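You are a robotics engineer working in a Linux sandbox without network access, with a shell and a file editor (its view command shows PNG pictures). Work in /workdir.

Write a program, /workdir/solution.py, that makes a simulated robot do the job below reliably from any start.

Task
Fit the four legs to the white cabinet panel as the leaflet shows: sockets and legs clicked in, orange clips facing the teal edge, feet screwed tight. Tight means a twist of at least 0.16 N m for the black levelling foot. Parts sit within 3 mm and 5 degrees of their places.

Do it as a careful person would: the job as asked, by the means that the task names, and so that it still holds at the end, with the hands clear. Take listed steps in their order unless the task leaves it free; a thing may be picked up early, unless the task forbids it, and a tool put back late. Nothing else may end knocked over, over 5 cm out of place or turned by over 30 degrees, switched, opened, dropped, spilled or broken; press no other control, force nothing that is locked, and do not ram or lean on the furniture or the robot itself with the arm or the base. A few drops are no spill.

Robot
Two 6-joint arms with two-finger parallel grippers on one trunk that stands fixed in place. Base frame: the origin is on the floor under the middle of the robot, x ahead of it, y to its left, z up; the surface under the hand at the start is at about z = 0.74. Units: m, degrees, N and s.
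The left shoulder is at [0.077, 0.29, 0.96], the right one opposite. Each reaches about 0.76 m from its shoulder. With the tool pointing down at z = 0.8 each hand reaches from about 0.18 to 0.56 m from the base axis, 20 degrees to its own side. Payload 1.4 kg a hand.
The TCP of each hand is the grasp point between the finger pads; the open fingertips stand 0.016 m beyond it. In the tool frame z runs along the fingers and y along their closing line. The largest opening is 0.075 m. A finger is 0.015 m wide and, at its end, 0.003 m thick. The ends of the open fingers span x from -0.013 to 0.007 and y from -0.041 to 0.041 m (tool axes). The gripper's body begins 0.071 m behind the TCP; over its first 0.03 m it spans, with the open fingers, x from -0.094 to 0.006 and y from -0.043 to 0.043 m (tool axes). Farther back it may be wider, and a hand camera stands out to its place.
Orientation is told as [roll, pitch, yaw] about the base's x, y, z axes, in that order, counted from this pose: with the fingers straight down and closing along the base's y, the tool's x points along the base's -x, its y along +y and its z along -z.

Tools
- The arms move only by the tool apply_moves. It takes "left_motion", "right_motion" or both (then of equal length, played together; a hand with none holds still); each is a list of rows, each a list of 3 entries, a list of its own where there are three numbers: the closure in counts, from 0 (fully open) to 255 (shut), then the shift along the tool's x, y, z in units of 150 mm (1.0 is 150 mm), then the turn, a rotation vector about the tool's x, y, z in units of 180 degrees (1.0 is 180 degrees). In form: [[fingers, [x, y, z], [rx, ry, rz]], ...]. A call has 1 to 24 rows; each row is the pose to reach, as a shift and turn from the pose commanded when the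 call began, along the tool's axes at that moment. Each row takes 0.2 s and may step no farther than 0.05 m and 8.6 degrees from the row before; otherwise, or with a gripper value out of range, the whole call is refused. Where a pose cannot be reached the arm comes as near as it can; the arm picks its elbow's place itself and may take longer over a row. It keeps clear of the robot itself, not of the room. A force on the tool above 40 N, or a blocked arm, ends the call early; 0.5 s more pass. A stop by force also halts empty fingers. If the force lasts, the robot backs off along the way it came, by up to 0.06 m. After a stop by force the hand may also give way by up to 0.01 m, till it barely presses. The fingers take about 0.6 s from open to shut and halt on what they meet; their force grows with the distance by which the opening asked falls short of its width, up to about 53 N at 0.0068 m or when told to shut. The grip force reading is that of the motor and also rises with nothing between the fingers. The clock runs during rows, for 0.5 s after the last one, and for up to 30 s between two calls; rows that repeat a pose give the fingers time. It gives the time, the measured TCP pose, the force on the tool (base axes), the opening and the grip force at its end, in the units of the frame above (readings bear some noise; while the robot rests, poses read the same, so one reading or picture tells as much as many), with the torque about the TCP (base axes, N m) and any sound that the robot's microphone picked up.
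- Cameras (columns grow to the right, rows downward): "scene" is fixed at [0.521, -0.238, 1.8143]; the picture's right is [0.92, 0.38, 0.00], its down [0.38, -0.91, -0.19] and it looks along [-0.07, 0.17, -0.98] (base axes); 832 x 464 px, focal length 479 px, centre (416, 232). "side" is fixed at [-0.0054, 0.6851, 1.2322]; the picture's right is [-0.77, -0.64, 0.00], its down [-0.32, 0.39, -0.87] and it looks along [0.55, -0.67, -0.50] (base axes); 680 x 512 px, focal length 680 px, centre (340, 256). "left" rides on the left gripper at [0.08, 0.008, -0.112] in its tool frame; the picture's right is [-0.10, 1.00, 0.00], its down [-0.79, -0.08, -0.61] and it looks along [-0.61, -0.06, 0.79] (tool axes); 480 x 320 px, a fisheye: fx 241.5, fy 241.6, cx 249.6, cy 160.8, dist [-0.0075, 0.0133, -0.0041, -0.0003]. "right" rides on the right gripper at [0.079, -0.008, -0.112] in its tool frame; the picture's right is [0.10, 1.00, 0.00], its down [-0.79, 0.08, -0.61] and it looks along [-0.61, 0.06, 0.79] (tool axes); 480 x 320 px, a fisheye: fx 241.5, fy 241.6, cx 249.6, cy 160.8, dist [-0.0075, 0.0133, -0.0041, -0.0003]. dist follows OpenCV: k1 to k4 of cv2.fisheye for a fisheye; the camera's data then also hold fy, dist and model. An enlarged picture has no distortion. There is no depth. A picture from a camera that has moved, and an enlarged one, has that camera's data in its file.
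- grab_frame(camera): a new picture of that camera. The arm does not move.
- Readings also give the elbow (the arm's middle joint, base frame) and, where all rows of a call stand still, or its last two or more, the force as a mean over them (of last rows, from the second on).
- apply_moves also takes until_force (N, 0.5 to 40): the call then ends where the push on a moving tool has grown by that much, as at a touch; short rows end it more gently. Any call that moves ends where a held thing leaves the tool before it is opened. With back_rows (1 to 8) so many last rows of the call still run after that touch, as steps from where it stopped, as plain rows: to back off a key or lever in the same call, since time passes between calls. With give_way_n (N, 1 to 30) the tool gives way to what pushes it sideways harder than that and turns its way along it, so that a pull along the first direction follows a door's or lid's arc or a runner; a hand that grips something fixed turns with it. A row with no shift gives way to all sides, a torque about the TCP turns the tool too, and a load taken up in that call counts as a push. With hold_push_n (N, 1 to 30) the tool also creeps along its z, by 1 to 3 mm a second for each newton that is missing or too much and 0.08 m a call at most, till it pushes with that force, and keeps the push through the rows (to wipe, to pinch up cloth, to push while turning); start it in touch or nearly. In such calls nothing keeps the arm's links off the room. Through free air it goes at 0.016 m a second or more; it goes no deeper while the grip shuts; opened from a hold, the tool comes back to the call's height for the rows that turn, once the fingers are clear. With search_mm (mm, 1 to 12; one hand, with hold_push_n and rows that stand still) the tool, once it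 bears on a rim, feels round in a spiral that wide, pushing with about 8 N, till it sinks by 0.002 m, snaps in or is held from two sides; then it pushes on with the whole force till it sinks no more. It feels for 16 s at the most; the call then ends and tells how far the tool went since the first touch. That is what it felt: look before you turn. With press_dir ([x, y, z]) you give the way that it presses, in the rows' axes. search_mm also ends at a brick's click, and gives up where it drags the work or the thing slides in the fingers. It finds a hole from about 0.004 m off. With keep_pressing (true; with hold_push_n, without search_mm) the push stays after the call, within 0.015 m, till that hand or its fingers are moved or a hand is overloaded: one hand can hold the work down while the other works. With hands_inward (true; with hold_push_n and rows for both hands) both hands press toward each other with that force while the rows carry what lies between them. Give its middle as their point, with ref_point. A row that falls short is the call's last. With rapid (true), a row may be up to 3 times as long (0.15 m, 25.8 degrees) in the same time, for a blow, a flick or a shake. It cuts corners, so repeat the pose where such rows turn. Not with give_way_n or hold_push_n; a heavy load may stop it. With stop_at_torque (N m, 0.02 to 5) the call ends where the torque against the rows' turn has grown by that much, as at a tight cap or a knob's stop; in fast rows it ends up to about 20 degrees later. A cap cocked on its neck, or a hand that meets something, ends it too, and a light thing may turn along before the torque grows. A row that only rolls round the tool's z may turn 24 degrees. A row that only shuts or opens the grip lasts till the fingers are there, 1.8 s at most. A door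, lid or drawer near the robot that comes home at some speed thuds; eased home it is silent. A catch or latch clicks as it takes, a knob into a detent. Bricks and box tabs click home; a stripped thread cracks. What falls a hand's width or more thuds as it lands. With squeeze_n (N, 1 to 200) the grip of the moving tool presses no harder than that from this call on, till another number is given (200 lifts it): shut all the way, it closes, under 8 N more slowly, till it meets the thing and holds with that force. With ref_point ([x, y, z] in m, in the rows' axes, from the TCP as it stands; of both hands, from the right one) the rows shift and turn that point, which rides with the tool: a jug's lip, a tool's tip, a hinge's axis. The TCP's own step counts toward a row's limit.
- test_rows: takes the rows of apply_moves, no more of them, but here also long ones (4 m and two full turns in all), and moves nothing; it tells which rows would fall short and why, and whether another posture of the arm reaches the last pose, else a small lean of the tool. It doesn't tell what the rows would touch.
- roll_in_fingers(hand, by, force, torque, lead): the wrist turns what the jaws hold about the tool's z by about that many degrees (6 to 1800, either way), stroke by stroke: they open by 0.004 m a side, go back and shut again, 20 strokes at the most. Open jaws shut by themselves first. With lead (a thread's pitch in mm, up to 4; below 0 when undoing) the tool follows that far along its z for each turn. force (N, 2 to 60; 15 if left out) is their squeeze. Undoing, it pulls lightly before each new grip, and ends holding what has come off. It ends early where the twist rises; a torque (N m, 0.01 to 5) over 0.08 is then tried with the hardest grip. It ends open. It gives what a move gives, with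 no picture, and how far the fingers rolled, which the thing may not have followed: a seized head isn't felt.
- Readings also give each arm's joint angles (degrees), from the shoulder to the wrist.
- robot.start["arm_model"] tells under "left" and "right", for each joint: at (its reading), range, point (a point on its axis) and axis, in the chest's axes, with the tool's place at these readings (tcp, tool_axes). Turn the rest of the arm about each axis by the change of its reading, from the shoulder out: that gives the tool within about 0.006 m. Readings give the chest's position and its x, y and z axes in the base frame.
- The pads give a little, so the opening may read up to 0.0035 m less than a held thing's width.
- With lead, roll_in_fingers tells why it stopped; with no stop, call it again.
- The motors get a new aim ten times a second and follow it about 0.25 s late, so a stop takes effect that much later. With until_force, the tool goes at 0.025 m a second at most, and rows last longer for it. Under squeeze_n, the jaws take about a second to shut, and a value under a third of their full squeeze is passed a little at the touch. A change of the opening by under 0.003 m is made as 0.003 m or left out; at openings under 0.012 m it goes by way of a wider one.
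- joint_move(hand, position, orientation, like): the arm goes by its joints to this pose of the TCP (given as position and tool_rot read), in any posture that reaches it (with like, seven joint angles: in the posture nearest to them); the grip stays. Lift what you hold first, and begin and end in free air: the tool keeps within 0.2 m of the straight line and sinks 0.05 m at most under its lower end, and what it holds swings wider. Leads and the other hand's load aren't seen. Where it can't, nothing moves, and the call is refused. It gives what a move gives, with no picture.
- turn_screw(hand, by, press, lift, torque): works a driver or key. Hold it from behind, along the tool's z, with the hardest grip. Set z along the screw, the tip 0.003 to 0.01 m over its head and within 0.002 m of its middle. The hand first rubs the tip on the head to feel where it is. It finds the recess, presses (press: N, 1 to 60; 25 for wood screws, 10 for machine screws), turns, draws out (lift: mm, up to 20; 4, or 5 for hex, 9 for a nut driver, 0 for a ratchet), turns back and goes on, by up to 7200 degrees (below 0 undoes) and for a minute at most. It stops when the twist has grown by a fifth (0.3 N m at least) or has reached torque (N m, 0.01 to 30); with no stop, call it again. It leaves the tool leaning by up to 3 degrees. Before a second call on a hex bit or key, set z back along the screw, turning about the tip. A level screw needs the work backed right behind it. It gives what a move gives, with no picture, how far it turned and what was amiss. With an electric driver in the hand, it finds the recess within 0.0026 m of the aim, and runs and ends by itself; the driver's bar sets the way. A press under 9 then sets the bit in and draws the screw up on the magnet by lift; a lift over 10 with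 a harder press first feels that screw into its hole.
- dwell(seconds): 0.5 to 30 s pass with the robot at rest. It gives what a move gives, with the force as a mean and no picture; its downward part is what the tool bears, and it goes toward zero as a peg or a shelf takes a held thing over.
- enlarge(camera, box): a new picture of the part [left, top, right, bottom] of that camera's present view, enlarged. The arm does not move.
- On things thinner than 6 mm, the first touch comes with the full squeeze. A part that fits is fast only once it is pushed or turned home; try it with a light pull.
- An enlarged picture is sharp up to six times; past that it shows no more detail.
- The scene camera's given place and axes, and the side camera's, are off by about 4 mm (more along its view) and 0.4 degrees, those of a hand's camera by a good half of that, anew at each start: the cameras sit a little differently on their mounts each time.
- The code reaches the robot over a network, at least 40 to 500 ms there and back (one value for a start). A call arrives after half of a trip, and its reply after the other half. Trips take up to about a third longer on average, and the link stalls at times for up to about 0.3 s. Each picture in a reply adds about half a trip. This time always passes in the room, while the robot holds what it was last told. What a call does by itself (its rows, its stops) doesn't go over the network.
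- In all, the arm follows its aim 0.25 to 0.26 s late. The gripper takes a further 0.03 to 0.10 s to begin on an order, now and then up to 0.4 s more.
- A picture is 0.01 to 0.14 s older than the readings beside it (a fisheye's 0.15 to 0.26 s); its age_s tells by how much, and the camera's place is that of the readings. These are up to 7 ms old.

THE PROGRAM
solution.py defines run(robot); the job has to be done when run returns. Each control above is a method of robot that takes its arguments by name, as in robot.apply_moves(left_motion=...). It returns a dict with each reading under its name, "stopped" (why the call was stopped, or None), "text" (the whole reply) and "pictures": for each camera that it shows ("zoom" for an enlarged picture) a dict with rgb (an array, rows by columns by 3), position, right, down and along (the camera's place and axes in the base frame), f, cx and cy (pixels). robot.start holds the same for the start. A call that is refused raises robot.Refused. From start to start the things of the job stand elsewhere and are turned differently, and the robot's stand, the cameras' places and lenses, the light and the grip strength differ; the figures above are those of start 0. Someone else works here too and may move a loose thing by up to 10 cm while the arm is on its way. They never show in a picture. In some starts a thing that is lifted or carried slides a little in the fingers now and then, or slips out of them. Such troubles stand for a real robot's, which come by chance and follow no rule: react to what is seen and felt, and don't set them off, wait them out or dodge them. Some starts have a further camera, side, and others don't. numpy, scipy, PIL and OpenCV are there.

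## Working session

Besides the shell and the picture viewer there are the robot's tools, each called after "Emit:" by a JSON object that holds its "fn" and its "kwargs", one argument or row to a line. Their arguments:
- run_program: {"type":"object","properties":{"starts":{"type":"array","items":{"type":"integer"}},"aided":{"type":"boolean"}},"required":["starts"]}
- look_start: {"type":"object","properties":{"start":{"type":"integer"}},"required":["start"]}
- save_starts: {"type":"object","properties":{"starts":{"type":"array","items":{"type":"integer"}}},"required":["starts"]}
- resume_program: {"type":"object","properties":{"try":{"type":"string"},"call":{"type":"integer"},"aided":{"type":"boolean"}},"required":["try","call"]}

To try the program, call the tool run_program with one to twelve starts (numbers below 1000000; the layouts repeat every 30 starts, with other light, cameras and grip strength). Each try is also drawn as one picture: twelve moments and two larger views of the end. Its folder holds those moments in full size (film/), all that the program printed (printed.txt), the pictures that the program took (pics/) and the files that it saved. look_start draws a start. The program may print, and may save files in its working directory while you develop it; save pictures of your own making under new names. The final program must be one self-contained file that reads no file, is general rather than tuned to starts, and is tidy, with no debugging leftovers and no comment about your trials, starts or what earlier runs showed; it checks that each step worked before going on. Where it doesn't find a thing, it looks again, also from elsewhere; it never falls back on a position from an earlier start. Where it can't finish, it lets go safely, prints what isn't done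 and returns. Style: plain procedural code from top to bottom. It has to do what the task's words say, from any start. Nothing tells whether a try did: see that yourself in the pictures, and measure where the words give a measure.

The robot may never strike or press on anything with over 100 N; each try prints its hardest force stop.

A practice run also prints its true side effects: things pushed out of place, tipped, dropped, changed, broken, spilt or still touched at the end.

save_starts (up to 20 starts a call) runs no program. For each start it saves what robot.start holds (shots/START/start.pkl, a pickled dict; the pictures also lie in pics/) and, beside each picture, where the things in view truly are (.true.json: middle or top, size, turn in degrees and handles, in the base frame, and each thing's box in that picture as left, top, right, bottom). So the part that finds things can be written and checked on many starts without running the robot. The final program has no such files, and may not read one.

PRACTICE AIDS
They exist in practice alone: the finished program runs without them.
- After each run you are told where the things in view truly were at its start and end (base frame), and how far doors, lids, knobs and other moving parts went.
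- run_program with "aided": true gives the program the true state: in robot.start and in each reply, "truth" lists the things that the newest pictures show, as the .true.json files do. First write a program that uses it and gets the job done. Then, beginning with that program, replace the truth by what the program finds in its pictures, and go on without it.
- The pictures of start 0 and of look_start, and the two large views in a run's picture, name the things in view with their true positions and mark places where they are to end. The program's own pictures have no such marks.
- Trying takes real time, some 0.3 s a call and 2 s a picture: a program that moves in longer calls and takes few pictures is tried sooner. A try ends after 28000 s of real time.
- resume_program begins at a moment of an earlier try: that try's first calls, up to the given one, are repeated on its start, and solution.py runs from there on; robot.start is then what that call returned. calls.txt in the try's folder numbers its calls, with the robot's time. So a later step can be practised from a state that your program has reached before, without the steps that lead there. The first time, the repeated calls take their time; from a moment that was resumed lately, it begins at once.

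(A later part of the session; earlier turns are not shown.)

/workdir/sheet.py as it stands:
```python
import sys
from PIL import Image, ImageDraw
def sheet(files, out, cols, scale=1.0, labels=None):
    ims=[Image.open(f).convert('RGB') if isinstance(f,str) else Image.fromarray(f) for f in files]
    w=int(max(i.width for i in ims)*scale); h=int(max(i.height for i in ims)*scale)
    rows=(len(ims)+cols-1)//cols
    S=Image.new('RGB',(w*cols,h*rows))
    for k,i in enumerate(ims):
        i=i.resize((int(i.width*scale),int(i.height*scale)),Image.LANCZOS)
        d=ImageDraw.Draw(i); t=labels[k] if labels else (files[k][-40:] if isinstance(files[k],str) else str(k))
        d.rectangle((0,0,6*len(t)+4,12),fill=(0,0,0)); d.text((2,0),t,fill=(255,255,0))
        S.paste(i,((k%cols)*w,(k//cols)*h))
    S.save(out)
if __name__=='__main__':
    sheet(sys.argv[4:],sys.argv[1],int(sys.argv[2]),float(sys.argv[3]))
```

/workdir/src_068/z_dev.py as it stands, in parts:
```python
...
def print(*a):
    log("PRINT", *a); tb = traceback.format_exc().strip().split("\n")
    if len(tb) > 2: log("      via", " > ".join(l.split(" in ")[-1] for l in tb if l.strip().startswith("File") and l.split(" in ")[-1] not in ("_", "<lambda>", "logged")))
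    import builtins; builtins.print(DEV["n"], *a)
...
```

View /workdir/o.png

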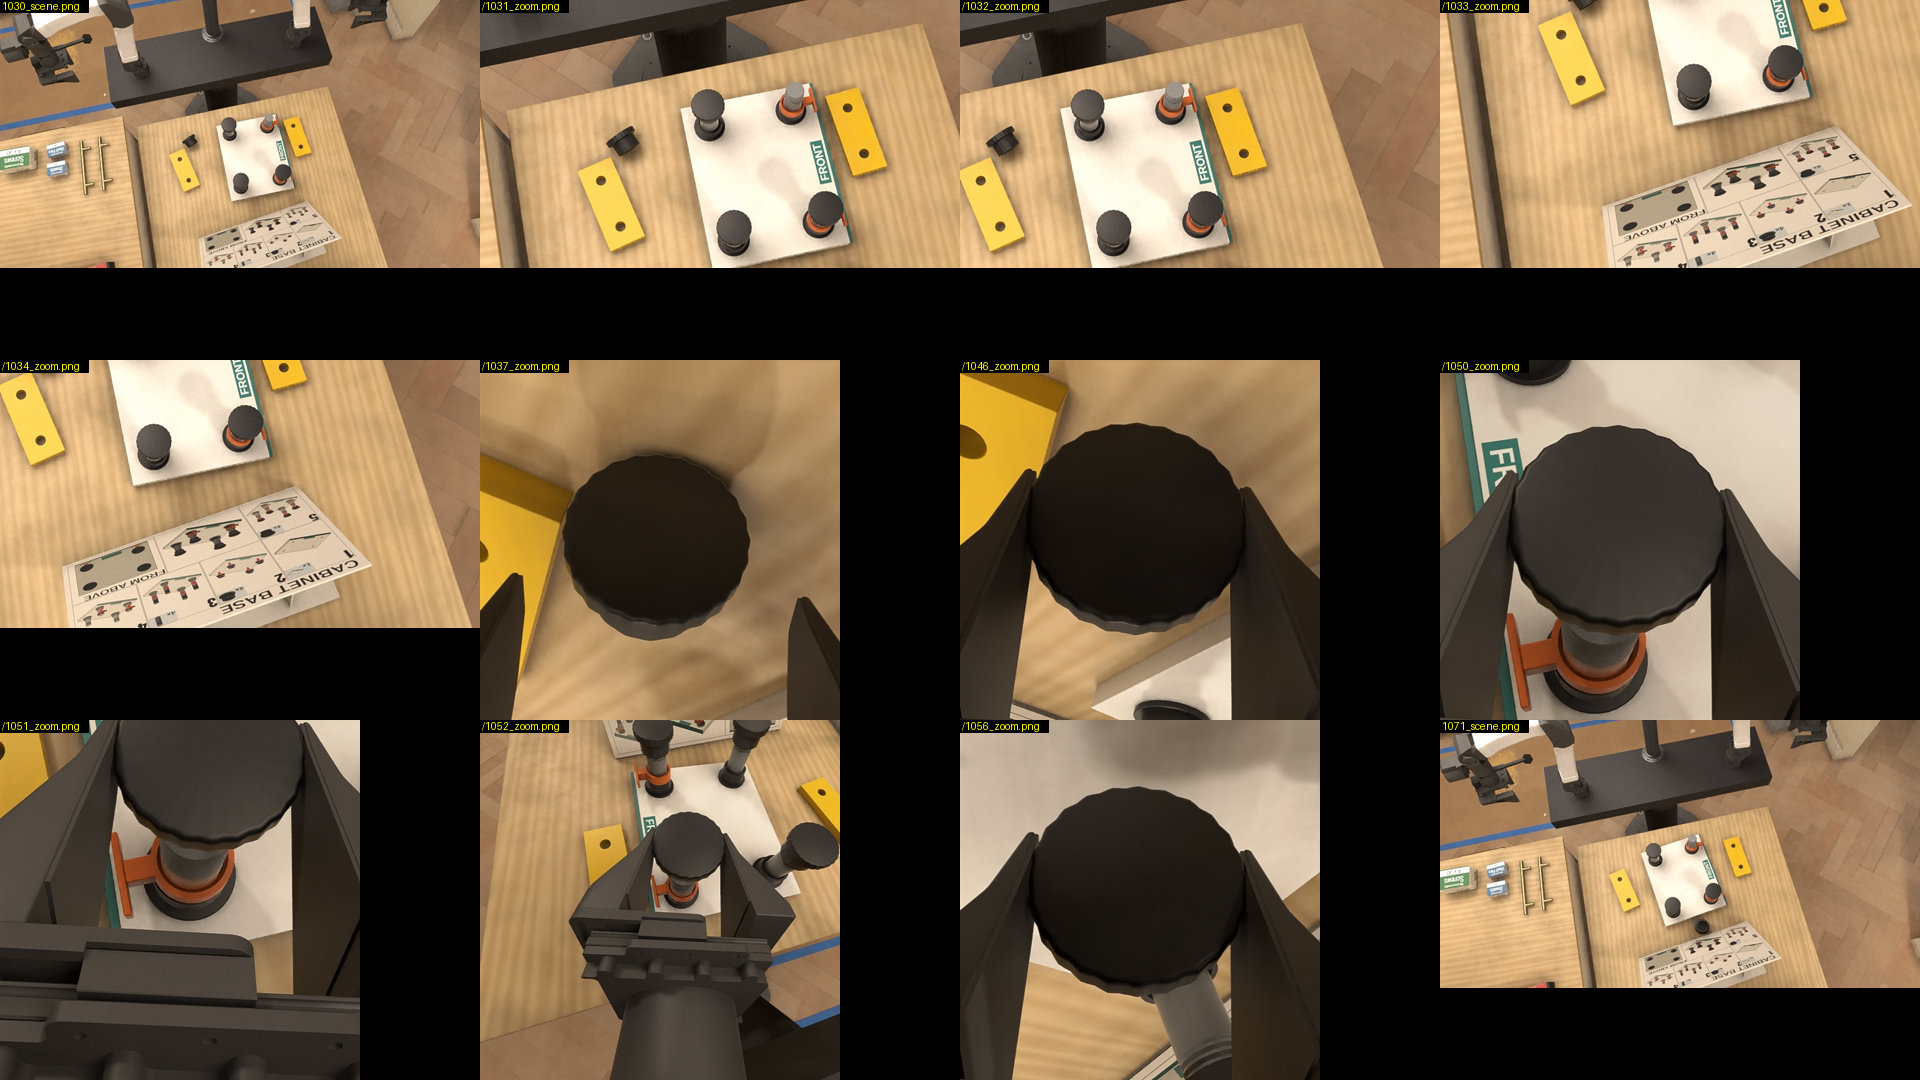

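```bash
cd /workdir && cat src/d_plan.py
```

```text
# ---------------------------------------------------------------- keeping clear

# Balls that stand for a part in the hand: x, y, z, radius.
PART_BALLS = {
    "socket": [(0, 0, 0.02, 0.028)],
    "leg": [(0, 0, z, 0.018) for z in (0.012, 0.037, 0.063, 0.088)],
    "clip": [(0, 0, 0.008, 0.023), (0.036, -0.015, 0.008, 0.012), (0.036, 0.015, 0.008, 0.012)],
    "foot": [(0, 0, 0.02, 0.028)],
}
# Balls along the arm: the link, then x, y, z, radius.
ARM_BALLS = np.array([(2, 0, 0, 0.1, 0.045), (2, 0, 0, 0.18, 0.042), (3, 0, 0, 0, 0.042), (4, 0, 0, 0, 0.04),
                      (4, -0.036, 0, 0, 0.032), (5, 0, 0, 0.04, 0.035)])


def hand_balls(gap):
    """Balls that fill the gripper and its camera: x, y, z in the tool frame, radius, and the room it should have."""
    balls = []
    for count, z in enumerate((0.0145, 0.006, -0.006, -0.02, -0.036, -0.05), 2):
        radius = np.interp(z, (-0.055, 0.016), (0.011, 0.0015))
        front = np.interp(z, (-0.052, 0.016), (-0.094, -0.007))
        balls += [(x, side * (gap / 2 + radius), z, radius, 0.0042 - 0.08 * z)
                  for x in np.linspace(front + 1.4 * radius, 0.006 - radius, count) for side in (-1, 1)]
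    balls += [(x, y, -0.077, 0.016, 0.009) for x in (-0.08, -0.056, -0.032, -0.008) for y in (-0.029, 0, 0.029)]
    balls += [(x, y, -0.1, 0.016, 0.011) for x in (-0.08, -0.044, -0.008) for y in (-0.029, 0.029)]
    balls += [(x, 0, -0.125, 0.013, 0.01) for x in (0.01, 0.033, 0.056)]
    housing = box_corners((-0.008, -0.016, -0.008, 0.008, 0.016, 0.008))
    camera = carry(shift(0.086, 0, -0.117) @ spin("y", -CAMERA_TILT), housing)
    return np.array(balls + [(*corner, 0.006, 0.009) for corner in camera])


def obstacles(part=None):
    """All things but this part, which may be one that is only thought to be elsewhere."""
    own = part and part.get("was", part)
    return [thing for thing in JOB["fixtures"] + JOB["loose"] + JOB["fitted"] + [JOB["panel"]] if thing is not own]


def distance_to(things, points):
    """How far each point is from the nearest of the things, up to 0.1 m."""
    flat = points.reshape(-1, 3)
    nearest = np.full(len(flat), 0.1)
    for thing in things:
        hull = carry(thing["pose"], hull_points(thing["kind"]))
        near = np.arange(len(flat))
        for axis in (2, 1, 0):
            values = flat[near, axis]
            near = near[(values > hull[:, axis].min() - 0.07) & (values < hull[:, axis].max() + 0.07)]
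        if len(near):
            local = carry(inverse(thing["pose"]), flat[near])
            nearest[near] = np.minimum(nearest[near], distance(thing["kind"], local))
    return nearest.reshape(points.shape[:-1])


def in_sight(eye, points):
    """Which of the points nothing hides from the eye."""
    hits = [first_hit(thing["kind"], carry(inverse(thing["pose"]), eye), unit(points - eye) @ thing["pose"][:3, :3])
            for thing in JOB["fixtures"] + JOB["fitted"]]
    return np.min(np.where(np.greater(hits, 0), hits, np.inf), 0) > length(points - eye) - 0.005


def ball_places(frames, balls):
    """Where these balls of the hand and those of the arm lie, for each set of frames."""
    arm = [carry(frames[:, int(ball[0])], ball[1:4])[:, None] for ball in ARM_BALLS]
    return np.concatenate([carry(frames[:, 6], balls[:, :3])] + arm, 1)


def clearances(hand, q, balls, things):
    """For each row of motor angles, the room round each of these balls and of the arm's, and what it should be.

    The robot guards its own body by the motors' angles, wherever the hand truly is, so both count there.
    """
    frames = true_links(hand, q)
    points = ball_places(frames, balls)
    room = np.minimum(distance_to(things, points), distance_to(BODY, ball_places(links(hand, q), balls)) - 0.003)
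    for link, size in ((1, UPPER_ARM), (2, FOREARM)):
        local = carry(inverse(frames[:, link]), points[:, :len(balls)])
        local[..., 2] -= np.clip(local[..., 2], 0, size)
        room[:, :len(balls)] = np.minimum(room[:, :len(balls)], length(local) - 0.042)
    return room - np.append(balls[:, 3], ARM_BALLS[:, 4]), np.append(balls[:, 4], [0.012] * len(ARM_BALLS))


def raised(tool, up, back):
    """A tool pose, raised and drawn back along the fingers."""
    return shift(z=up) @ tool @ shift(z=-back)


def rate(hand, tools, gap, things, ways=((0, 0),), costs=0.0):
    """Add to the costs of tool poses for tight places, tight joints, a straight elbow and a wrist bent square.

    Each pose is tried raised and drawn back along the fingers by each pair of lengths in ways; inf rules it out.
    """
    flat = tools.reshape(-1, 4, 4)
    worst = np.where(np.isfinite(costs) & (tools[..., 2, 2] < 0.2), 0, np.inf).ravel()
    for way in ways:
        alive = np.flatnonzero(np.isfinite(worst))
        q = motor_angles(hand, raised(flat[alive], *way))
        worst[alive[slack(q) < 0]] = np.inf
        alive, q = alive[slack(q) >= 0], q[slack(q) >= 0]
        room, wanted = clearances(hand, q, hand_balls(gap), things)
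        ease = (room / wanted).min(1)
        cost = 6 * np.maximum(1.3 - ease, 0) ** 2 + 2 * np.maximum(1 - slack(q) / (12 * DEG), 0) ** 2
        cost += 3 * np.maximum(1 - (q[:, 2] - JOINT_LOW[2]) / (30 * DEG), 0) ** 2
        cost += np.maximum(np.abs(q[:, 4]) / (20 * DEG) - 3, 0) ** 2
        fits = (room > (0.4 - 0.04 * JOB["setbacks"]) * wanted - 0.0008).all(1)
        worst[alive] = np.maximum(worst[alive], np.where(fits, cost, np.inf))
    return costs + worst.reshape(tools.shape[:-2])


def route(hand, start, goal, gap, held, margin=0.025):
    """Waypoints from start to goal (motor angles) that keep the margin from all things, or None."""
    balls, things = hand_balls(gap), obstacles()
    if held:
        extra = np.array(PART_BALLS[held["kind"]])
        balls = np.vstack([balls, np.c_[carry(held["grip"], extra[:, :3]), extra[:, 3], extra[:, 3]]])
    ends = np.array([start, goal])
    at_ends = clearances(hand, ends, balls, things)[0].min(1)

    def is_clear(q):
        moved = vector_of((inverse(links(hand, ends)[:, None, 6]) @ links(hand, q)[:, 6]).reshape(-1, 4, 4))
        away = (length(moved[:, :3]) + 0.1 * length(moved[:, 3:])).reshape(2, -1)
        need = np.minimum((at_ends[:, None] - 0.002 + 0.15 * away).min(0), margin)
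        return clearances(hand, q, balls, things)[0].min(1) > need

    known = {}

    def is_open(first, second):
        key = first.tobytes() + second.tobytes()
        if key not in known:
            known[key] = is_clear(np.linspace(first, second, int(np.abs(second - first).max() / 0.04) + 4)[1:-1]).all()
        return known[key]

    if is_open(start, goal):
        return [goal]
    vias = [start + share * (goal - start) - (0, back, fold, 0, 0, 0) for share in (0, 0.15, 0.5, 0.85, 1)
            for back in (0.12, 0.25, 0.45, 0.7) for fold in (-0.25, 0, 0.15)]
    vias = np.vstack([vias, ends.repeat(40, 0) + JOB["chance"].normal((0, -0.2, 0, 0, 0, 0), 0.2, (80, 6))])
    vias = vias[slack(vias) > 0]
    vias = vias[is_clear(vias)]
    weights = np.array([1, 1, 1, 0.5, 0.4, 0.25])
    lengths = length((vias - start) * weights)[:, None] + length((vias[:, None] - vias) * weights) + length(
        (vias - goal) * weights) - 0.15 * np.eye(len(vias))
    for first, second in zip(*np.unravel_index(np.argsort(lengths, axis=None), lengths.shape)):
        way = [start, vias[first], vias[second], goal]
        if all(is_open(way[k], way[k + 1]) for k in (0, 2, 1)):
            return way[1:]
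        if len(known) > 400:
            break
    return None


# ---------------------------------------------------------------- choosing grips

WIDTH = {"socket": 0.044, "leg": 0.032, "clip": 0.044, "foot": 0.0556}
OPENING = {"socket": 0.060, "leg": 0.041, "clip": 0.060, "foot": 0.072}
# Bottom up, a socket is gripped like a foot, and a foot like a socket.
TWIN = {"socket": "foot", "foot": "socket"}
# Heights of a part's lower end over the panel: where it meets its hole or leg, and where it then comes to rest.
RIM = {"socket": 0.0, "leg": 0.028, "clip": 0.105, "foot": 0.105}
SEAT = {"socket": -0.012, "leg": 0.005, "clip": 0.028, "foot": 0.096}
HOVER, DRAG, ROLL = 0.045, 0.055, 0.032


def grips(kind, awkward=False):
    """Tool poses in a part's frame, by the turn about its axis and the style of grip, and what each costs.

    A style is a tilt from the axis, a height on it, and how far the tool stays short of it. A leg that the
    hand's camera sees end on hides its own lower end.
    """
    styles = []
    for tilt in np.arange(-90, 91, 3.75 if awkward and kind != "leg" else 7.5) * DEG:
        tip = 0.008 * np.cos(tilt) + 0.007 * abs(np.sin(tilt))
        height, short = {"socket": (0.02 + tip, 0.008), "clip": (0.004 + tip, 0.008), "foot": (0.029, 0.004),
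                         "leg": (0.078, 0.007)}[kind]
        end_on = np.exp(-((tilt + CAMERA_TILT) / (14 * DEG)) ** 2)
        styles.append((tilt, height, short, 4 * end_on if kind == "leg" else 0.6 * tilt**2))
        if awkward and kind != "leg" and abs(tilt) > 30 * DEG:
            styles.append((tilt, height, 0.013, 2 + 0.6 * tilt**2))
    if awkward and kind == "leg":
        styles += [(side * tilt * DEG, height, short, 300 * (short - 0.007) + 1)
                   for side in (-1, 1) for tilt in range(45, 150, 15)
                   for height in (0.015, 0.05, 0.085) for short in (0.007, 0.011, 0.0145, 0.0175, 0.02)]
    tilt, height, short, costs = np.array(styles).T
    azimuth = np.arange(0, 360, 7.5 if awkward else 10)[:, None] * DEG
    tools = shift(z=height) @ spin("z", azimuth) @ pointing(0, tilt) @ shift(z=-short)
    balls = hand_balls(WIDTH[kind] + 0.005)
    tried = tools if kind == "clip" else tools[:1]
    fits = (distance(kind, carry(tried, balls[:, :3])) - balls[:, 3]).min(-1) > 0.0015
    return tools, np.where(fits, costs, np.inf) + 0 * azimuth


def is_upturned(part):
    return part["kind"] in TWIN and tilt_of(part["pose"]) > 125


def grips_on(part, awkward):
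    """The grips that suit a part the way it lies."""
    if not is_upturned(part):
        return grips(part["kind"], awkward)
    tools, costs = grips(TWIN[part["kind"]], awkward)
    return shift(z=0.04) @ spin("x", np.pi) @ tools, np.where(tools[..., 2, 2] < -0.4, costs, np.inf)


def gripped_as(kind, tools):
    """The kind whose width and opening go with these tool poses in a part's frame."""
    return TWIN[kind] if kind in TWIN and tools[..., 2, 2].mean() > 0.25 else kind


def seat(kind, hole):
    return JOB["panel"]["pose"] @ shift(*HOLES[hole]) @ shift(z=SEAT[kind])


def strain(hand, tools, force):
    """The cost of pressing down with that force, by how far the soft joints have to be wound up.

    The robot refuses an aim that lies in its own body, even if the hand never gets there.
    """
    wound = motor_angles(hand, tools, -force * UP)
    cost = (np.abs(wound - motor_angles(hand, tools)).max(-1) / (13 * DEG)) ** 4
    room = clearances(hand, wound.reshape(-1, 6), hand_balls(0.04)[-35:], [])[0].min(1).reshape(cost.shape)
    return np.where((slack(wound) > -2 * DEG) & (room > 0.008), np.minimum(cost, 4), 5)


def placing_costs(hand, kind, hole, tools, costs=0.0):
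    """The costs of putting a part in at this hole, for tool poses given in its frame."""
    tools, top = seat(kind, hole) @ tools, RIM[kind] - SEAT[kind] + 0.03
    ways = [(up, 0) for up in np.linspace(0, top, int(top / 0.03) + 2)]
    costs = rate(hand, tools, OPENING[kind], obstacles(), ways, costs)
    return costs + (strain(hand, tools, 24) if kind == "socket" else 1 - tools[..., 2, 2] ** 2)


def way_out(kind):
    """The steps in lifting a part, each up and back along the fingers. A socket may stand in a rack."""
    return (0.018, 0) if kind == "socket" else (0.009, 0.012), (0.018, 0.03)


def picking_costs(hand, part, tools, costs=0.0, more_things=()):
    """The costs of taking a part up or putting it down, for tool poses given in its frame."""
    gap, things = OPENING[gripped_as(part["kind"], tools)], [*obstacles(part), *more_things]
    tools = part["pose"] @ tools
    costs = np.where(tools[..., 2, 2] < -0.4, costs, np.inf)
    costs = rate(hand, tools, gap, things + [part], ((0, 0), (0, 0.02), (0, HOVER)), costs)
    return np.maximum(costs, rate(hand, tools, gap, things, way_out(part["kind"]), usable(costs)))


def usable(costs):
    return np.where(np.isinf(costs), np.inf, 0.0)


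def turned_freely(kind, costs):
    """A round part may be put down with any turn about its axis; a clip should have leeway to either side."""
    if kind == "clip":
        return costs + np.isinf(np.roll(costs, 1, 0)) + np.isinf(np.roll(costs, -1, 0))
    return costs.min(0)


def free_spots(part):
    """The part in poses in which it could be put down for a new grip, at the roomiest spots near the arms."""
    kind = part["kind"]
    points = np.stack(np.meshgrid(np.arange(0.26, 0.62, 0.02), np.arange(-0.5, 0.5, 0.02), TABLE + 0.02), -1)
    points = points.reshape(-1, 3)[on_table(points.reshape(-1, 3), 0.07)]
    on_panel = np.abs(carry(inverse(JOB["panel"]["pose"]), points)[:, :2] / (0.06, 0.09)).max(1) < 1
    things = [thing for thing in obstacles(part) if thing["kind"] not in ("table", "panel")]
    room = np.where(on_panel, distance_to(things, points + 0.02 * UP), distance_to(things + [JOB["panel"]], points))
    merits = np.where(room > (0.058 if kind == "leg" else 0.046), np.minimum(room, 0.07), -np.inf)
    merits -= 0.05 * length(points[:, :2] - (0.38, 0)) + JOB["chance"].uniform(0, 0.005, len(points))
    spots = []
    while np.isfinite(merits.max()) and len(spots) < 6:
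        spots.append(points[merits.argmax()])
        merits[length(points - spots[-1]) < 0.08] = -np.inf
    tilts = (90,) if kind == "leg" else [tilt for tilt in RESTS[kind] if tilt < tilt_of(part["pose"]) + 20]
    return [{"kind": kind, "pose": resting(kind, spot, tilt, azimuth * DEG)} for spot in spots for tilt in tilts
            for azimuth in (range(0, 360, 45) if tilt or kind == "clip" else [0])]


def best_of(costs):
    """The least of the costs, with a little chance in it so that a second try goes another way, and its index."""
    costs = costs + JOB["chance"].uniform(0, 0.02 + 0.3 * JOB["setbacks"], costs.shape)
    return costs.min(), np.unravel_index(costs.argmin(), costs.shape)


def doubt_of(part):
    """The cost of a part that showed badly, or that has been missed at this place before."""
    misses = sum(length(middle(part["kind"], part["pose"]) - point) < 0.02 for point in JOB["misses"])
    return 2.4 * misses + 2.7 * (part.get("merit", 99) < 30)


def pick_options(parts, awkward):
    """Each hand on each of the parts, with the costs of its grips."""
    options = [(hand, part, picking_costs(hand, part, *grips_on(part, awkward)) + doubt_of(part))
               for part in parts for hand in HANDS]
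    return [option for option in options if np.isfinite(option[2]).any()]


def staging_plans(options, placing):
    """Plans to put one of the parts down where a better grip can be had; placing holds the costs from then on."""
    plans = []
    for hand in HANDS:
        mine = [option for option in options if option[0] == hand]
        if not mine:
            continue
        kind = mine[0][1]["kind"]
        (tools, costs), (plain_tools, plain_costs) = grips_on(mine[0][1], True), grips(kind)
        easiest = turned_freely(kind, np.min([option[2] for option in mine], 0))
        for spot in free_spots(mine[0][1]):
            level = np.abs((spot["pose"] @ tools)[..., 2, 1]) < (0.1 if tilt_of(spot["pose"]) > 60 else 0.5)
            worthwhile = level & (easiest < easiest.min() + 4)
            putting = turned_freely(kind, picking_costs(hand, spot, tools, np.where(worthwhile, 0, np.inf)))
            if np.isfinite(putting).any():
                onward = min(picking_costs(other, spot, plain_tools, plain_costs + placing[other]).min()
                             for other in HANDS)
                onward = 4 + min(onward, 30 + tilt_of(spot["pose"]) / 10)
                plans += [{"cost": best_of(picking + putting + onward)[0], "hand": hand, "part": part, "tools": tools,
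                           "costs": costs + putting, "spot": spot} for _, part, picking in mine]
    return plans


def hardship(part, more_things=()):
    """The cost of the easiest grip in which a part can be taken up."""
    return min(picking_costs(hand, part, *grips_on(part, True), more_things).min() for hand in HANDS)


def remoteness(part):
    """The cost of a part's place, by its distance from the shoulders and the grips that it leaves."""
    reach = min(length(middle(part["kind"], part["pose"]) - SHOULDER[hand]) for hand in HANDS)
    return 60 * max(reach - 0.6, 0) + min(hardship(part), 12)


def drag_ways(part):
    """The best strokes by which to draw a part to a better place, with their costs. A leg goes along or across."""
    kind, axis, present = part["kind"], part["pose"][:3, 2], remoteness(part)
    things = [thing for thing in obstacles(part) if thing["kind"] != "table"]
    strokes = np.vstack([circle(DRAG, 0, 4), circle(ROLL, 0, 2)]) if kind == "leg" else circle(DRAG, 0, 12)
    ways = []
    for stroke in carry(spin("z", np.arctan2(axis[1], axis[0]) + np.pi / 2), strokes):
        halfway, moved = (dict(part, pose=shift(*share * stroke) @ part["pose"], was=part) for share in (0.5, 1))
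        end, cost = middle(kind, moved["pose"]), remoteness(moved)
        room = distance_to(things, np.array([outline(halfway), outline(moved)])).min()
        if on_table(end, 0.025) and cost < present:
            ways.append((cost + 250 * max(0.012 - room, 0) + 2 * ~in_sight(JOB["scene_eye"], end[None])[0], stroke))
    return sorted(ways, key=lambda way: way[0])[:4]


def fingertip_poses(tips):
    """Tool poses, turned at random, with the lowest corner of the shut fingertips at these points, and that corner."""
    turns = JOB["chance"].uniform((-180, 0, -180), (180, 68, 180), (len(tips), 3)).T * DEG
    tools = shift(*tips.T) @ pointing(*turns[:2]) @ spin("z", turns[2])
    corners = FINGERTIP[carry(tools, FINGERTIP)[..., 2].argmin(1)]
    return tools @ shift(*-corners.T), corners


def drag_plans(part):
    """Plans to draw a part out of an awkward place with shut fingertips: in a clip, on a foot, behind the rest.

    A short stroke on top of a leg rolls it.
    """
    kind, things, plans = part["kind"], obstacles(part), []
    centre, top = middle(kind, part["pose"]), outline(part)[:, 2].max()
    if kind == "leg" and not 60 < tilt_of(part["pose"]) < 120:
        return []
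    for way_cost, stroke in drag_ways(part):
        way = unit(stroke)
        on_top = length(stroke) < DRAG - 0.001 or kind == "foot" and abs(part["pose"][2, 2]) > 0.9
        back = ((centre - outline(part)) @ way).max()
        behind = (0.003, 0.007) if on_top else (0, 0.012) if kind == "clip" else (back, back + 0.022)
        heights = (top + 0.004,) * 2 if on_top else (support(centre)[0] + 0.003, centre[2] + 0.003)
        tips = centre - way * JOB["chance"].uniform(*behind, (40000, 1))
        tips[:, 2] = JOB["chance"].uniform(*heights, len(tips))
        tools, corners = fingertip_poses(tips)
        near = (0.005, 0.012) if on_top else (0.03, 0)
        nearer = shift(*way * (0 if on_top or kind == "clip" else 0.005))
        for hand in HANDS:
            costs = rate(hand, tools, 0, things + [part], ((0, 0), np.divide(near, 2), near, (0.02, HOVER)),
                         np.arccos(-tools[:, 2, 2]) ** 2 + 150 * (tips[:, 2] - tips[:, 2].min()))
            for change, others in ((nearer, things + [part]), (shift(*stroke), things)):
                costs = rate(hand, change @ tools, 0, others, ((0, 0), near), costs)
            if np.isfinite(costs).any():
                cost, index = best_of(costs)
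                plans.append({"cost": 10 + (way_cost + cost) / 2, "hand": hand, "part": part, "tool": tools[index],
                              "stroke": stroke, "near": near, "fingertip": corners[index] if on_top else None})
    return plans


def clip_touches(side):
    """Tool poses in a clip's frame in which the shut fingers just touch that end of its plate, and their costs.

    From a good pose they would touch it at much the same turn even if they were a little off.
    """
    tools = fingertip_poses(JOB["chance"].uniform((0.03, 0, -0.002), (0.05, 0, 0.008), (12000, 3)))[0]
    rims = [FINGERTIP[[0, 1, 3, 2]] * (1, 1 + 90 * back, 1) - np.outer((1.2, 1.2, 0, 0), (back, 0, 0)) - back * UP
            for back in np.arange(0, 0.02, 0.002)]
    skin = np.concatenate([np.linspace(rim, np.roll(rim, 1, 0), 6)[1:] for rim in rims]).reshape(-1, 3)
    points, touches = carry(tools, skin), []
    for offset in circle(0.003, 0, 6)[:, (0, 2, 1)]:
        x, y, z = np.moveaxis(points + offset, -1, 0)
        plate = np.interp(np.hypot(x, y), (0.0365, 0.0385, 0.0422, 0.0457), (9.5, 20.8, 31.4, 28.8), right=-180) * DEG
        touches.append(np.where((z > 0) & (z < HEIGHT["clip"]), side * np.arctan2(y, x) - plate, np.pi).min(1))
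    spread = np.std(touches, 0) / DEG
    good = (spread < 2.5) & (np.max(touches, 0) < 0)
    return spin("z", -side * np.mean(touches, 0)[good]) @ tools[good], spread[good]


def plans_for(parts, kind, hole):
    """Plans for getting one of these parts to the hole, or at least nearer to it."""
    plans, placing = [], {}

    def least():
        return min((plan["cost"] for plan in plans), default=np.inf)

    for awkward in (False, True):
        if least() < 7:
            break
        tools, costs = grips(kind, awkward)
        options = pick_options([part for part in parts if not is_upturned(part)], awkward)
        if awkward and kind == "leg":
            break
        placing[awkward] = {hand: turned_freely(kind, placing_costs(hand, kind, hole, tools, usable(costs)))
                            for hand in HANDS}
        for hand, part, picking in options:
            way = length(part["pose"][:2, 3] - seat(kind, hole)[:2, 3])
            plans.append({"cost": best_of(picking + placing[awkward][hand] + way)[0], "hand": hand, "part": part,
                          "tools": tools, "costs": costs + placing[awkward][hand]})
    if least() > 7:
        plans += staging_plans(options, placing[False])
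        plans += staging_plans(pick_options(filter(is_upturned, parts), True), placing[False])
    if least() > 12:
        plans += [plan for part in parts for plan in drag_plans(part)]
    return [plan for plan in plans if np.isfinite(plan["cost"])]


def choose(kind, hole):
    """The best plan for this hole, or None. The part that would be the hardest to get at later on goes first."""
    parts = [part for part in JOB["loose"] if part["kind"] == kind]
    later = [{"kind": kind, "pose": seat(kind, other)} for other in range(len(HOLES))]
    ranks = [(hardship(part, later), part) for part in parts if doubt_of(part) < 5 and JOB["setbacks"] < 6]
    for group in [[part] for rank, part in sorted(ranks, key=lambda entry: -entry[0]) if rank > 5] + [parts]:
        plans = plans_for(group, kind, hole)
        if plans:
            return min(plans, key=lambda plan: plan["cost"])
    return None
```

```bash
cd /workdir && sed -n 80,280p src/a_core.py; for n in 1037 1046 1050 1052 1056; do cat runs/068_start257/pics/${n}_zoom.json; echo; done
```

```text
    """In degrees."""
    return np.arccos(np.clip(pose[2, 2], -1, 1)) / DEG


def pointing(azimuth, tilt):
    """Fingers down, then swung toward the azimuth by tilt, which lowers the hand's camera."""
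    return spin("z", azimuth) @ spin("y", np.pi - tilt)


# ---------------------------------------------------------------- the arms

SHOULDER = {"left": np.array([0.06, 0.3, 0.96]), "right": np.array([0.06, -0.3, 0.96])}
SHOULDER_LINK, UPPER_ARM, FOREARM, WRIST_LINK, ELBOW_BEND = 0.02, 0.264, 0.2523, 0.074, 13.76 * DEG
TOOL = shift(0.044, 0, 0.1663)
JOINT_AXES = (2, 1, 1, 1, 0, 2)
JOINT_LOW = np.array([-140, -84, 24, -85, -85, -115]) * DEG
JOINT_HIGH = np.array([140, 114, 171, 85, 85, 115]) * DEG
LINK_MASS = np.array([1.47, 0.98, 0.47, 0.4, 0.7])
STIFFNESS = np.array([80.0, 80.0, 80.0, 10.0, 10.0, 10.0])
SAG = np.array([0.03, 0.03, 0.1, 0.28, 0.25, 0.2]) * DEG
FRICTION = np.array([0.12, 0.38, 0.3, 0.28, 0.2, 0.17]) * DEG
# Spread of an arm's errors: joint zeros, sag, place of the shoulder, place of the camera.
ERROR_SPREAD = np.concatenate([
    np.array([1, 1, 1, 4, 2, 4]) * DEG, np.array([0.001, 0.02, 0.04, 0.08, 0.08, 0.001]) * DEG,
    [0.015, 0.01, 0.01, 0.5 * DEG, DEG, 0.01 * DEG], [0.002, 0.002, 0.004], [0.25 * DEG] * 3])
FULL_GAP = 0.075


def links(hand, q):
    """The frames of the six joints and of the tool."""
    q = np.moveaxis(q, -1, 0)
    steps = [shift(*SHOULDER[hand]) @ spin("z", q[0]), shift(SHOULDER_LINK) @ spin("y", q[1]),
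             shift(z=UPPER_ARM) @ spin("y", q[2] - ELBOW_BEND), shift(z=FOREARM) @ spin("y", q[3] + ELBOW_BEND),
             shift(z=WRIST_LINK) @ spin("x", q[4]), spin("z", q[5]), TOOL]
    frames = [steps[0]]
    for step in steps[1:]:
        frames.append(frames[-1] @ step)
    return np.stack(frames, -3)


def joints(hand, tool):
    """Joint angles for tool poses; out of reach, the elbow comes out straight and so beyond its range."""
    x, y, z = np.moveaxis((tool @ inverse(TOOL))[..., :3, 3] - SHOULDER[hand], -1, 0)
    pan = np.arctan2(y, x)
    turned = spin("z", -pan) @ tool
    pitch = np.arctan2(turned[..., 0, 2], turned[..., 2, 2]) % (2 * np.pi)
    wrist = spin("y", -pitch) @ turned
    out, up = np.hypot(x, y) - SHOULDER_LINK - WRIST_LINK * np.sin(pitch), z - WRIST_LINK * np.cos(pitch)
    elbow = np.arccos(np.clip((out**2 + up**2 - UPPER_ARM**2 - FOREARM**2) / (2 * UPPER_ARM * FOREARM), -1, 1))
    lift = np.arctan2(out, up) - np.arctan2(FOREARM * np.sin(elbow), UPPER_ARM + FOREARM * np.cos(elbow))
    return np.stack([pan, lift, elbow + ELBOW_BEND, pitch - lift - elbow - ELBOW_BEND,
                     np.arctan2(-wrist[..., 1, 2], wrist[..., 2, 2]),
                     np.arctan2(-wrist[..., 0, 1], wrist[..., 0, 0])], -1)


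def slack(q):
    """How far the joints are from the ends of their ranges."""
    return np.minimum(q - JOINT_LOW, JOINT_HIGH - q).min(-1)


def torques(frames, point, force):
    """Joint torques from a force at a point."""
    axes = np.stack([frames[..., j, :3, axis] for j, axis in enumerate(JOINT_AXES)], -2)
    return (axes * np.cross(point[..., None, :] - frames[..., :6, :3, 3], force)).sum(-1)


def sag(hand, q, errors):
    frames = links(hand, q)
    at, tool = frames[..., :3, 3], frames[..., 5, :, :]
    middles = [(at[..., k, :] + at[..., k + 1, :]) / 2 for k in (1, 2, 3)]
    middles += [carry(tool, (0, 0, 0.02)), carry(tool, (0.012, 0, 0.08))]
    load = sum(torques(frames, middle, -9.81 * mass * UP) * (np.arange(6) <= k + 1)
               for k, (middle, mass) in enumerate(zip(middles, LINK_MASS)))
    return load * (SAG + errors[6:12])


def mount(hand, errors):
    return shift(*SHOULDER[hand]) @ pose_of(errors[12:18]) @ shift(*-SHOULDER[hand])


def true_links(hand, q, errors=None):
    """Where the arm truly is when its motors read q."""
    errors = ARM[hand]["errors"] if errors is None else errors
    return mount(hand, errors) @ links(hand, q + errors[:6] + sag(hand, q, errors))


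def motor_angles(hand, tool, force=None, point=(0, 0, 0)):
    """What to tell the motors so that the tool truly gets there and presses with that force at that point of it.

    For a pose out of reach, all angles lie far beyond their ranges.
    """
    errors = ARM[hand]["errors"]
    q = joints(hand, inverse(mount(hand, errors)) @ tool)
    aim = q - errors[:6] - sag(hand, q, errors)
    if force is not None:
        frames = links(hand, q)
        aim += torques(frames, carry(frames[..., 6, :, :], point), force) * (1 / STIFFNESS + SAG)
    return np.where(q[..., 2:3] > ELBOW_BEND + 1e-6, aim, -np.pi)


# ---------------------------------------------------------------- talking to the robot

def ask(control, **arguments):
    """Call the robot and keep its latest readings and what it heard."""
    reply = getattr(JOB["robot"], control)(**arguments)
    if "left_position" in reply:
        JOB["readings"] = reply
    JOB["snaps"] += "snap" in str(reply.get("heard", ""))
    return reply


def reading(hand, name):
    return np.array(JOB["readings"][f"{hand}_{name}"])


def read_pose(hand):
    pose = shift(*reading(hand, "position"))
    pose[:3, :3] = Rotation.from_euler("xyz", reading(hand, "tool_rot"), degrees=True).as_matrix()
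    return pose @ pointing(0, 0)


def read_angles(hand):
    return joints(hand, read_pose(hand))


def tool_pose(hand):
    return true_links(hand, read_angles(hand))[6]


def small_steps(hand, waypoints, pace):
    """Joint angles, one set a row, along straight lines in joint space through the waypoints."""
    rows, last = [], ARM[hand]["aim"]
    for q in waypoints:
        poses = links(hand, np.linspace(last, q, 13))[:, 6]
        moves = vector_of(inverse(poses[:-1]) @ poses[1:])
        count = max(12 * length(moves[:, :3]).max() / 0.047, 12 * length(moves[:, 3:]).max() / (8.2 * DEG),
                    np.abs(q - last)[:3].max() / (6.5 * DEG))
        rows += list(np.linspace(last, q, max(int(np.ceil(count / pace)), 1) + 1)[1:])
        last = q
    return rows


def drive(hand, waypoints, pace=1.0, rest=0, **options):
    """Move through the waypoints (motor angles). Returns why the arm stopped early, or None."""
    arm = ARM[hand]
    if slack(np.array(waypoints)).min() < -30 * DEG:
        raise Setback(f"the {hand} arm does not reach there")
    todo = small_steps(hand, np.clip(waypoints, JOINT_LOW, JOINT_HIGH), pace)
    todo += todo[-1:] * rest
    while todo:
        moves = vector_of(inverse(links(hand, arm["aim"])[6]) @ links(hand, np.array(todo[:24]))[:, 6])
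        count = int(np.argmax(np.append(length(moves[:, 3:]) > 170 * DEG, True)))
        rows = [[arm["fingers"], (move[:3] / 0.15).tolist(), (move[3:] / np.pi).tolist()] for move in moves[:count]]
        reply = ask("apply_moves", **{hand + "_motion": rows}, **options)
        trouble = reply["stopped"] or next((key for key in reply if "out of reach" in key), None)
        if trouble:
            # The aim that rows count from is now unknown, so set it anew.
            joint_move(hand, np.clip(read_angles(hand), JOINT_LOW + DEG / 4, JOINT_HIGH - DEG / 4))
            return trouble
        arm["aim"], todo = todo[count - 1], todo[count:]
    return None


def move(hand, waypoints, pace=1.0, rest=0):
    trouble = drive(hand, waypoints, pace, rest)
    if trouble:
        raise Setback(f"the {hand} arm stopped: {trouble}")


def set_fingers(hand, gap):
    """Open to that gap, or with 0 shut with the full force."""
    counts = int(round(255 * (1 - gap / FULL_GAP)))
    if counts != ARM[hand]["fingers"]:
        ARM[hand]["fingers"] = counts
        drive(hand, [ARM[hand]["aim"]], rest=3)


def gap_of(hand):
    return float(reading(hand, "finger_gap"))


def joint_move(hand, q):
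    pose = links(hand, q)[6]
    angles = Rotation.from_matrix((pose @ pointing(0, 0))[:3, :3]).as_euler("xyz", degrees=True)
    reply = ask("joint_move", hand=hand, position=pose[:3, 3].tolist(), orientation=angles.tolist())
    ARM[hand]["aim"] = read_angles(hand) if reply["stopped"] else q


# ---------------------------------------------------------------- pictures

def camera_pose(picture):
    pose = shift(*picture["position"])
    pose[:3, :3] = np.array([picture["right"], picture["down"], picture["along"]]).T
    return pose


def view_of(picture, pose):
    return {"rgb": np.asarray(picture["rgb"], np.float32), "pose": pose, "f": picture["f"],
            "centre": np.array([picture["cx"], picture["cy"]]), "hidden": []}


{"position": [0.2141, -0.2239, 0.8833], "right": [-0.5, 0.838, -0.2184], "down": [0.3349, 0.4198, 0.8436], "along": [0.7986, 0.3486, -0.4906], "f": 762.6, "cx": 245.9, "cy": 414.6, "age_s": 0.213}
{"position": [0.2268, -0.2173, 0.905], "right": [-0.4968, 0.8415, -0.212], "down": [0.4246, 0.4487, 0.7863], "along": [0.7569, 0.3007, -0.5803], "f": 740.5, "cx": 242.0, "cy": 268.6, "age_s": 0.186}
{"position": [0.3001, 0.1506, 1.0604], "right": [-0.2314, -0.9713, 0.0555], "down": [-0.9059, 0.1944, -0.3764], "along": [0.3547, -0.1374, -0.9248], "f": 733.9, "cx": 243.8, "cy": 270.3, "age_s": 0.186}
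{"position": [0.3001, 0.1506, 1.0604], "right": [-0.2314, -0.9713, 0.0555], "down": [-0.9059, 0.1943, -0.3764], "along": [0.3547, -0.1374, -0.9248], "f": 247.3, "cx": 280.5, "cy": 183.7, "age_s": 0.203}
{"position": [0.3403, 0.1067, 0.9213], "right": [0.6686, 0.6726, 0.3172], "down": [0.2427, -0.6005, 0.7619], "along": [0.7028, -0.4324, -0.5648], "f": 733.9, "cx": 243.8, "cy": 271.8, "age_s": 0.196}
```

```bash
cd /workdir && cat > solution.py <<'E'
from PIL import Image
def run(robot):
    s=robot.start
    for h in ('left','right'): print(h,s[h+'_position'],s[h+'_tool_rot'],s[h+'_wrist_force'],s[h+'_finger_gap'])
    for cam in ('scene','side','left','right'):
        try: r=robot.grab_frame(camera=cam)
        except Exception as e: print(cam,e); continue
        if cam=='scene':
            print([(t['name'][:12],t['centre']) for t in r.get('truth',[]) if 'panel' in t['name'] or 'foot' in t['name']])
E
```

```text
(no output)
```

Emit:
{"fn": "resume_program", "kwargs": {
  "try": "068_start257",
  "call": 1000,
  "aided": true
}}

```text
start 257: the program ran to its end; ended at 1868 s after 4 calls; force stops 0; side effects: leg foot is still touched; picture: runs/069_start257/film.png
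truly, at the start (base frame, m): white cabinet panel middle [0.459, 0.054, 0.749], turned -180.0 degrees; orange plinth clip middle [0.552, 0.267, 0.748], turned -66.0 degrees; orange plinth clip middle [0.625, -0.355, 0.748], turned -90.0 degrees; black leg socket middle [0.372, 0.231, 0.764], turned -87.0 degrees; grey cabinet leg middle [0.259, 0.342, 0.756], turned -84.0 degrees; black levelling foot middle [0.285, 0.251, 0.757], turned 90.0 degrees; black leg socket middle [0.406, -0.23, 0.764], turned -78.0 degrees; grey cabinet leg middle [0.614, -0.282, 0.756], turned -119.0 degrees; black levelling foot middle [0.28, -0.141, 0.757], turned 5.0 degrees; black leg socket middle [0.649, 0.277, 0.76], turned -162.0 degrees; grey cabinet leg middle [0.332, 0.397, 0.756], turned -114.0 degrees; black levelling foot middle [0.342, 0.325, 0.757], turned -90.0 degrees; black leg socket middle [0.487, -0.121, 0.76], turned -13.0 degrees; grey cabinet leg middle [0.456, -0.35, 0.756], turned -130.0 degrees; black levelling foot middle [0.312, -0.247, 0.757], turned 150.0 degrees; socket rack middle [0.45, -0.221, 0.748], turned -78.0 degrees
truly, at the end (base frame, m): white cabinet panel middle [0.458, 0.054, 0.749], turned 179.0 degrees; orange plinth clip middle [0.565, 0.132, 0.794], turned -179.0 degrees; orange plinth clip middle [0.355, 0.136, 0.794], turned 180.0 degrees; black leg socket middle [0.565, 0.124, 0.766], turned 63.0 degrees; grey cabinet leg middle [0.355, 0.128, 0.813], turned 60.0 degrees; black levelling foot middle [0.352, -0.022, 0.859], turned 23.0 degrees; black leg socket middle [0.352, -0.022, 0.766], turned -9.0 degrees; grey cabinet leg middle [0.352, -0.022, 0.813], turned -59.0 degrees; black levelling foot middle [0.562, -0.026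, 0.859], turned -57.0 degrees; black leg socket middle [0.355, 0.128, 0.766], turned 121.0 degrees; grey cabinet leg middle [0.562, -0.026, 0.813], turned 153.0 degrees; black levelling foot middle [0.565, 0.124, 0.859], turned 164.0 degrees; black leg socket middle [0.562, -0.026, 0.766], turned 85.0 degrees; grey cabinet leg middle [0.565, 0.124, 0.813], turned -162.0 degrees; black levelling foot middle [0.456, 0.042, 0.783], turned -92.0 degrees; socket rack middle [0.417, 0.233, 0.748], turned -87.0 degrees
left [0.0946, 0.4982, 1.0151] [0.3, -5.2, 79.8] [-0.4, -0.7, 1.2] 0.0725
right [0.4469, 0.0533, 0.7937] [20.8, -12.7, -55.7] [-1.9, -1.0, 1.2] 0.0548
[('white cabine', [0.458, 0.054, 0.749]), ('black levell', [0.352, -0.022, 0.859]), ('black levell', [0.562, -0.026, 0.859]), ('black levell', [0.565, 0.124, 0.859]), ('black levell', [0.456, 0.042, 0.783])]
```

```bash
cd /workdir && ls runs/069_start257/pics && python sheet.py o.png 2 1.3 $(ls runs/069_start257/pics/*.png | tail -4)
```

```text
1069_scene.json
1069_scene.png
1070_side.json
1070_side.png
1071_left.json
1071_left.png
1072_right.json
1072_right.png
```

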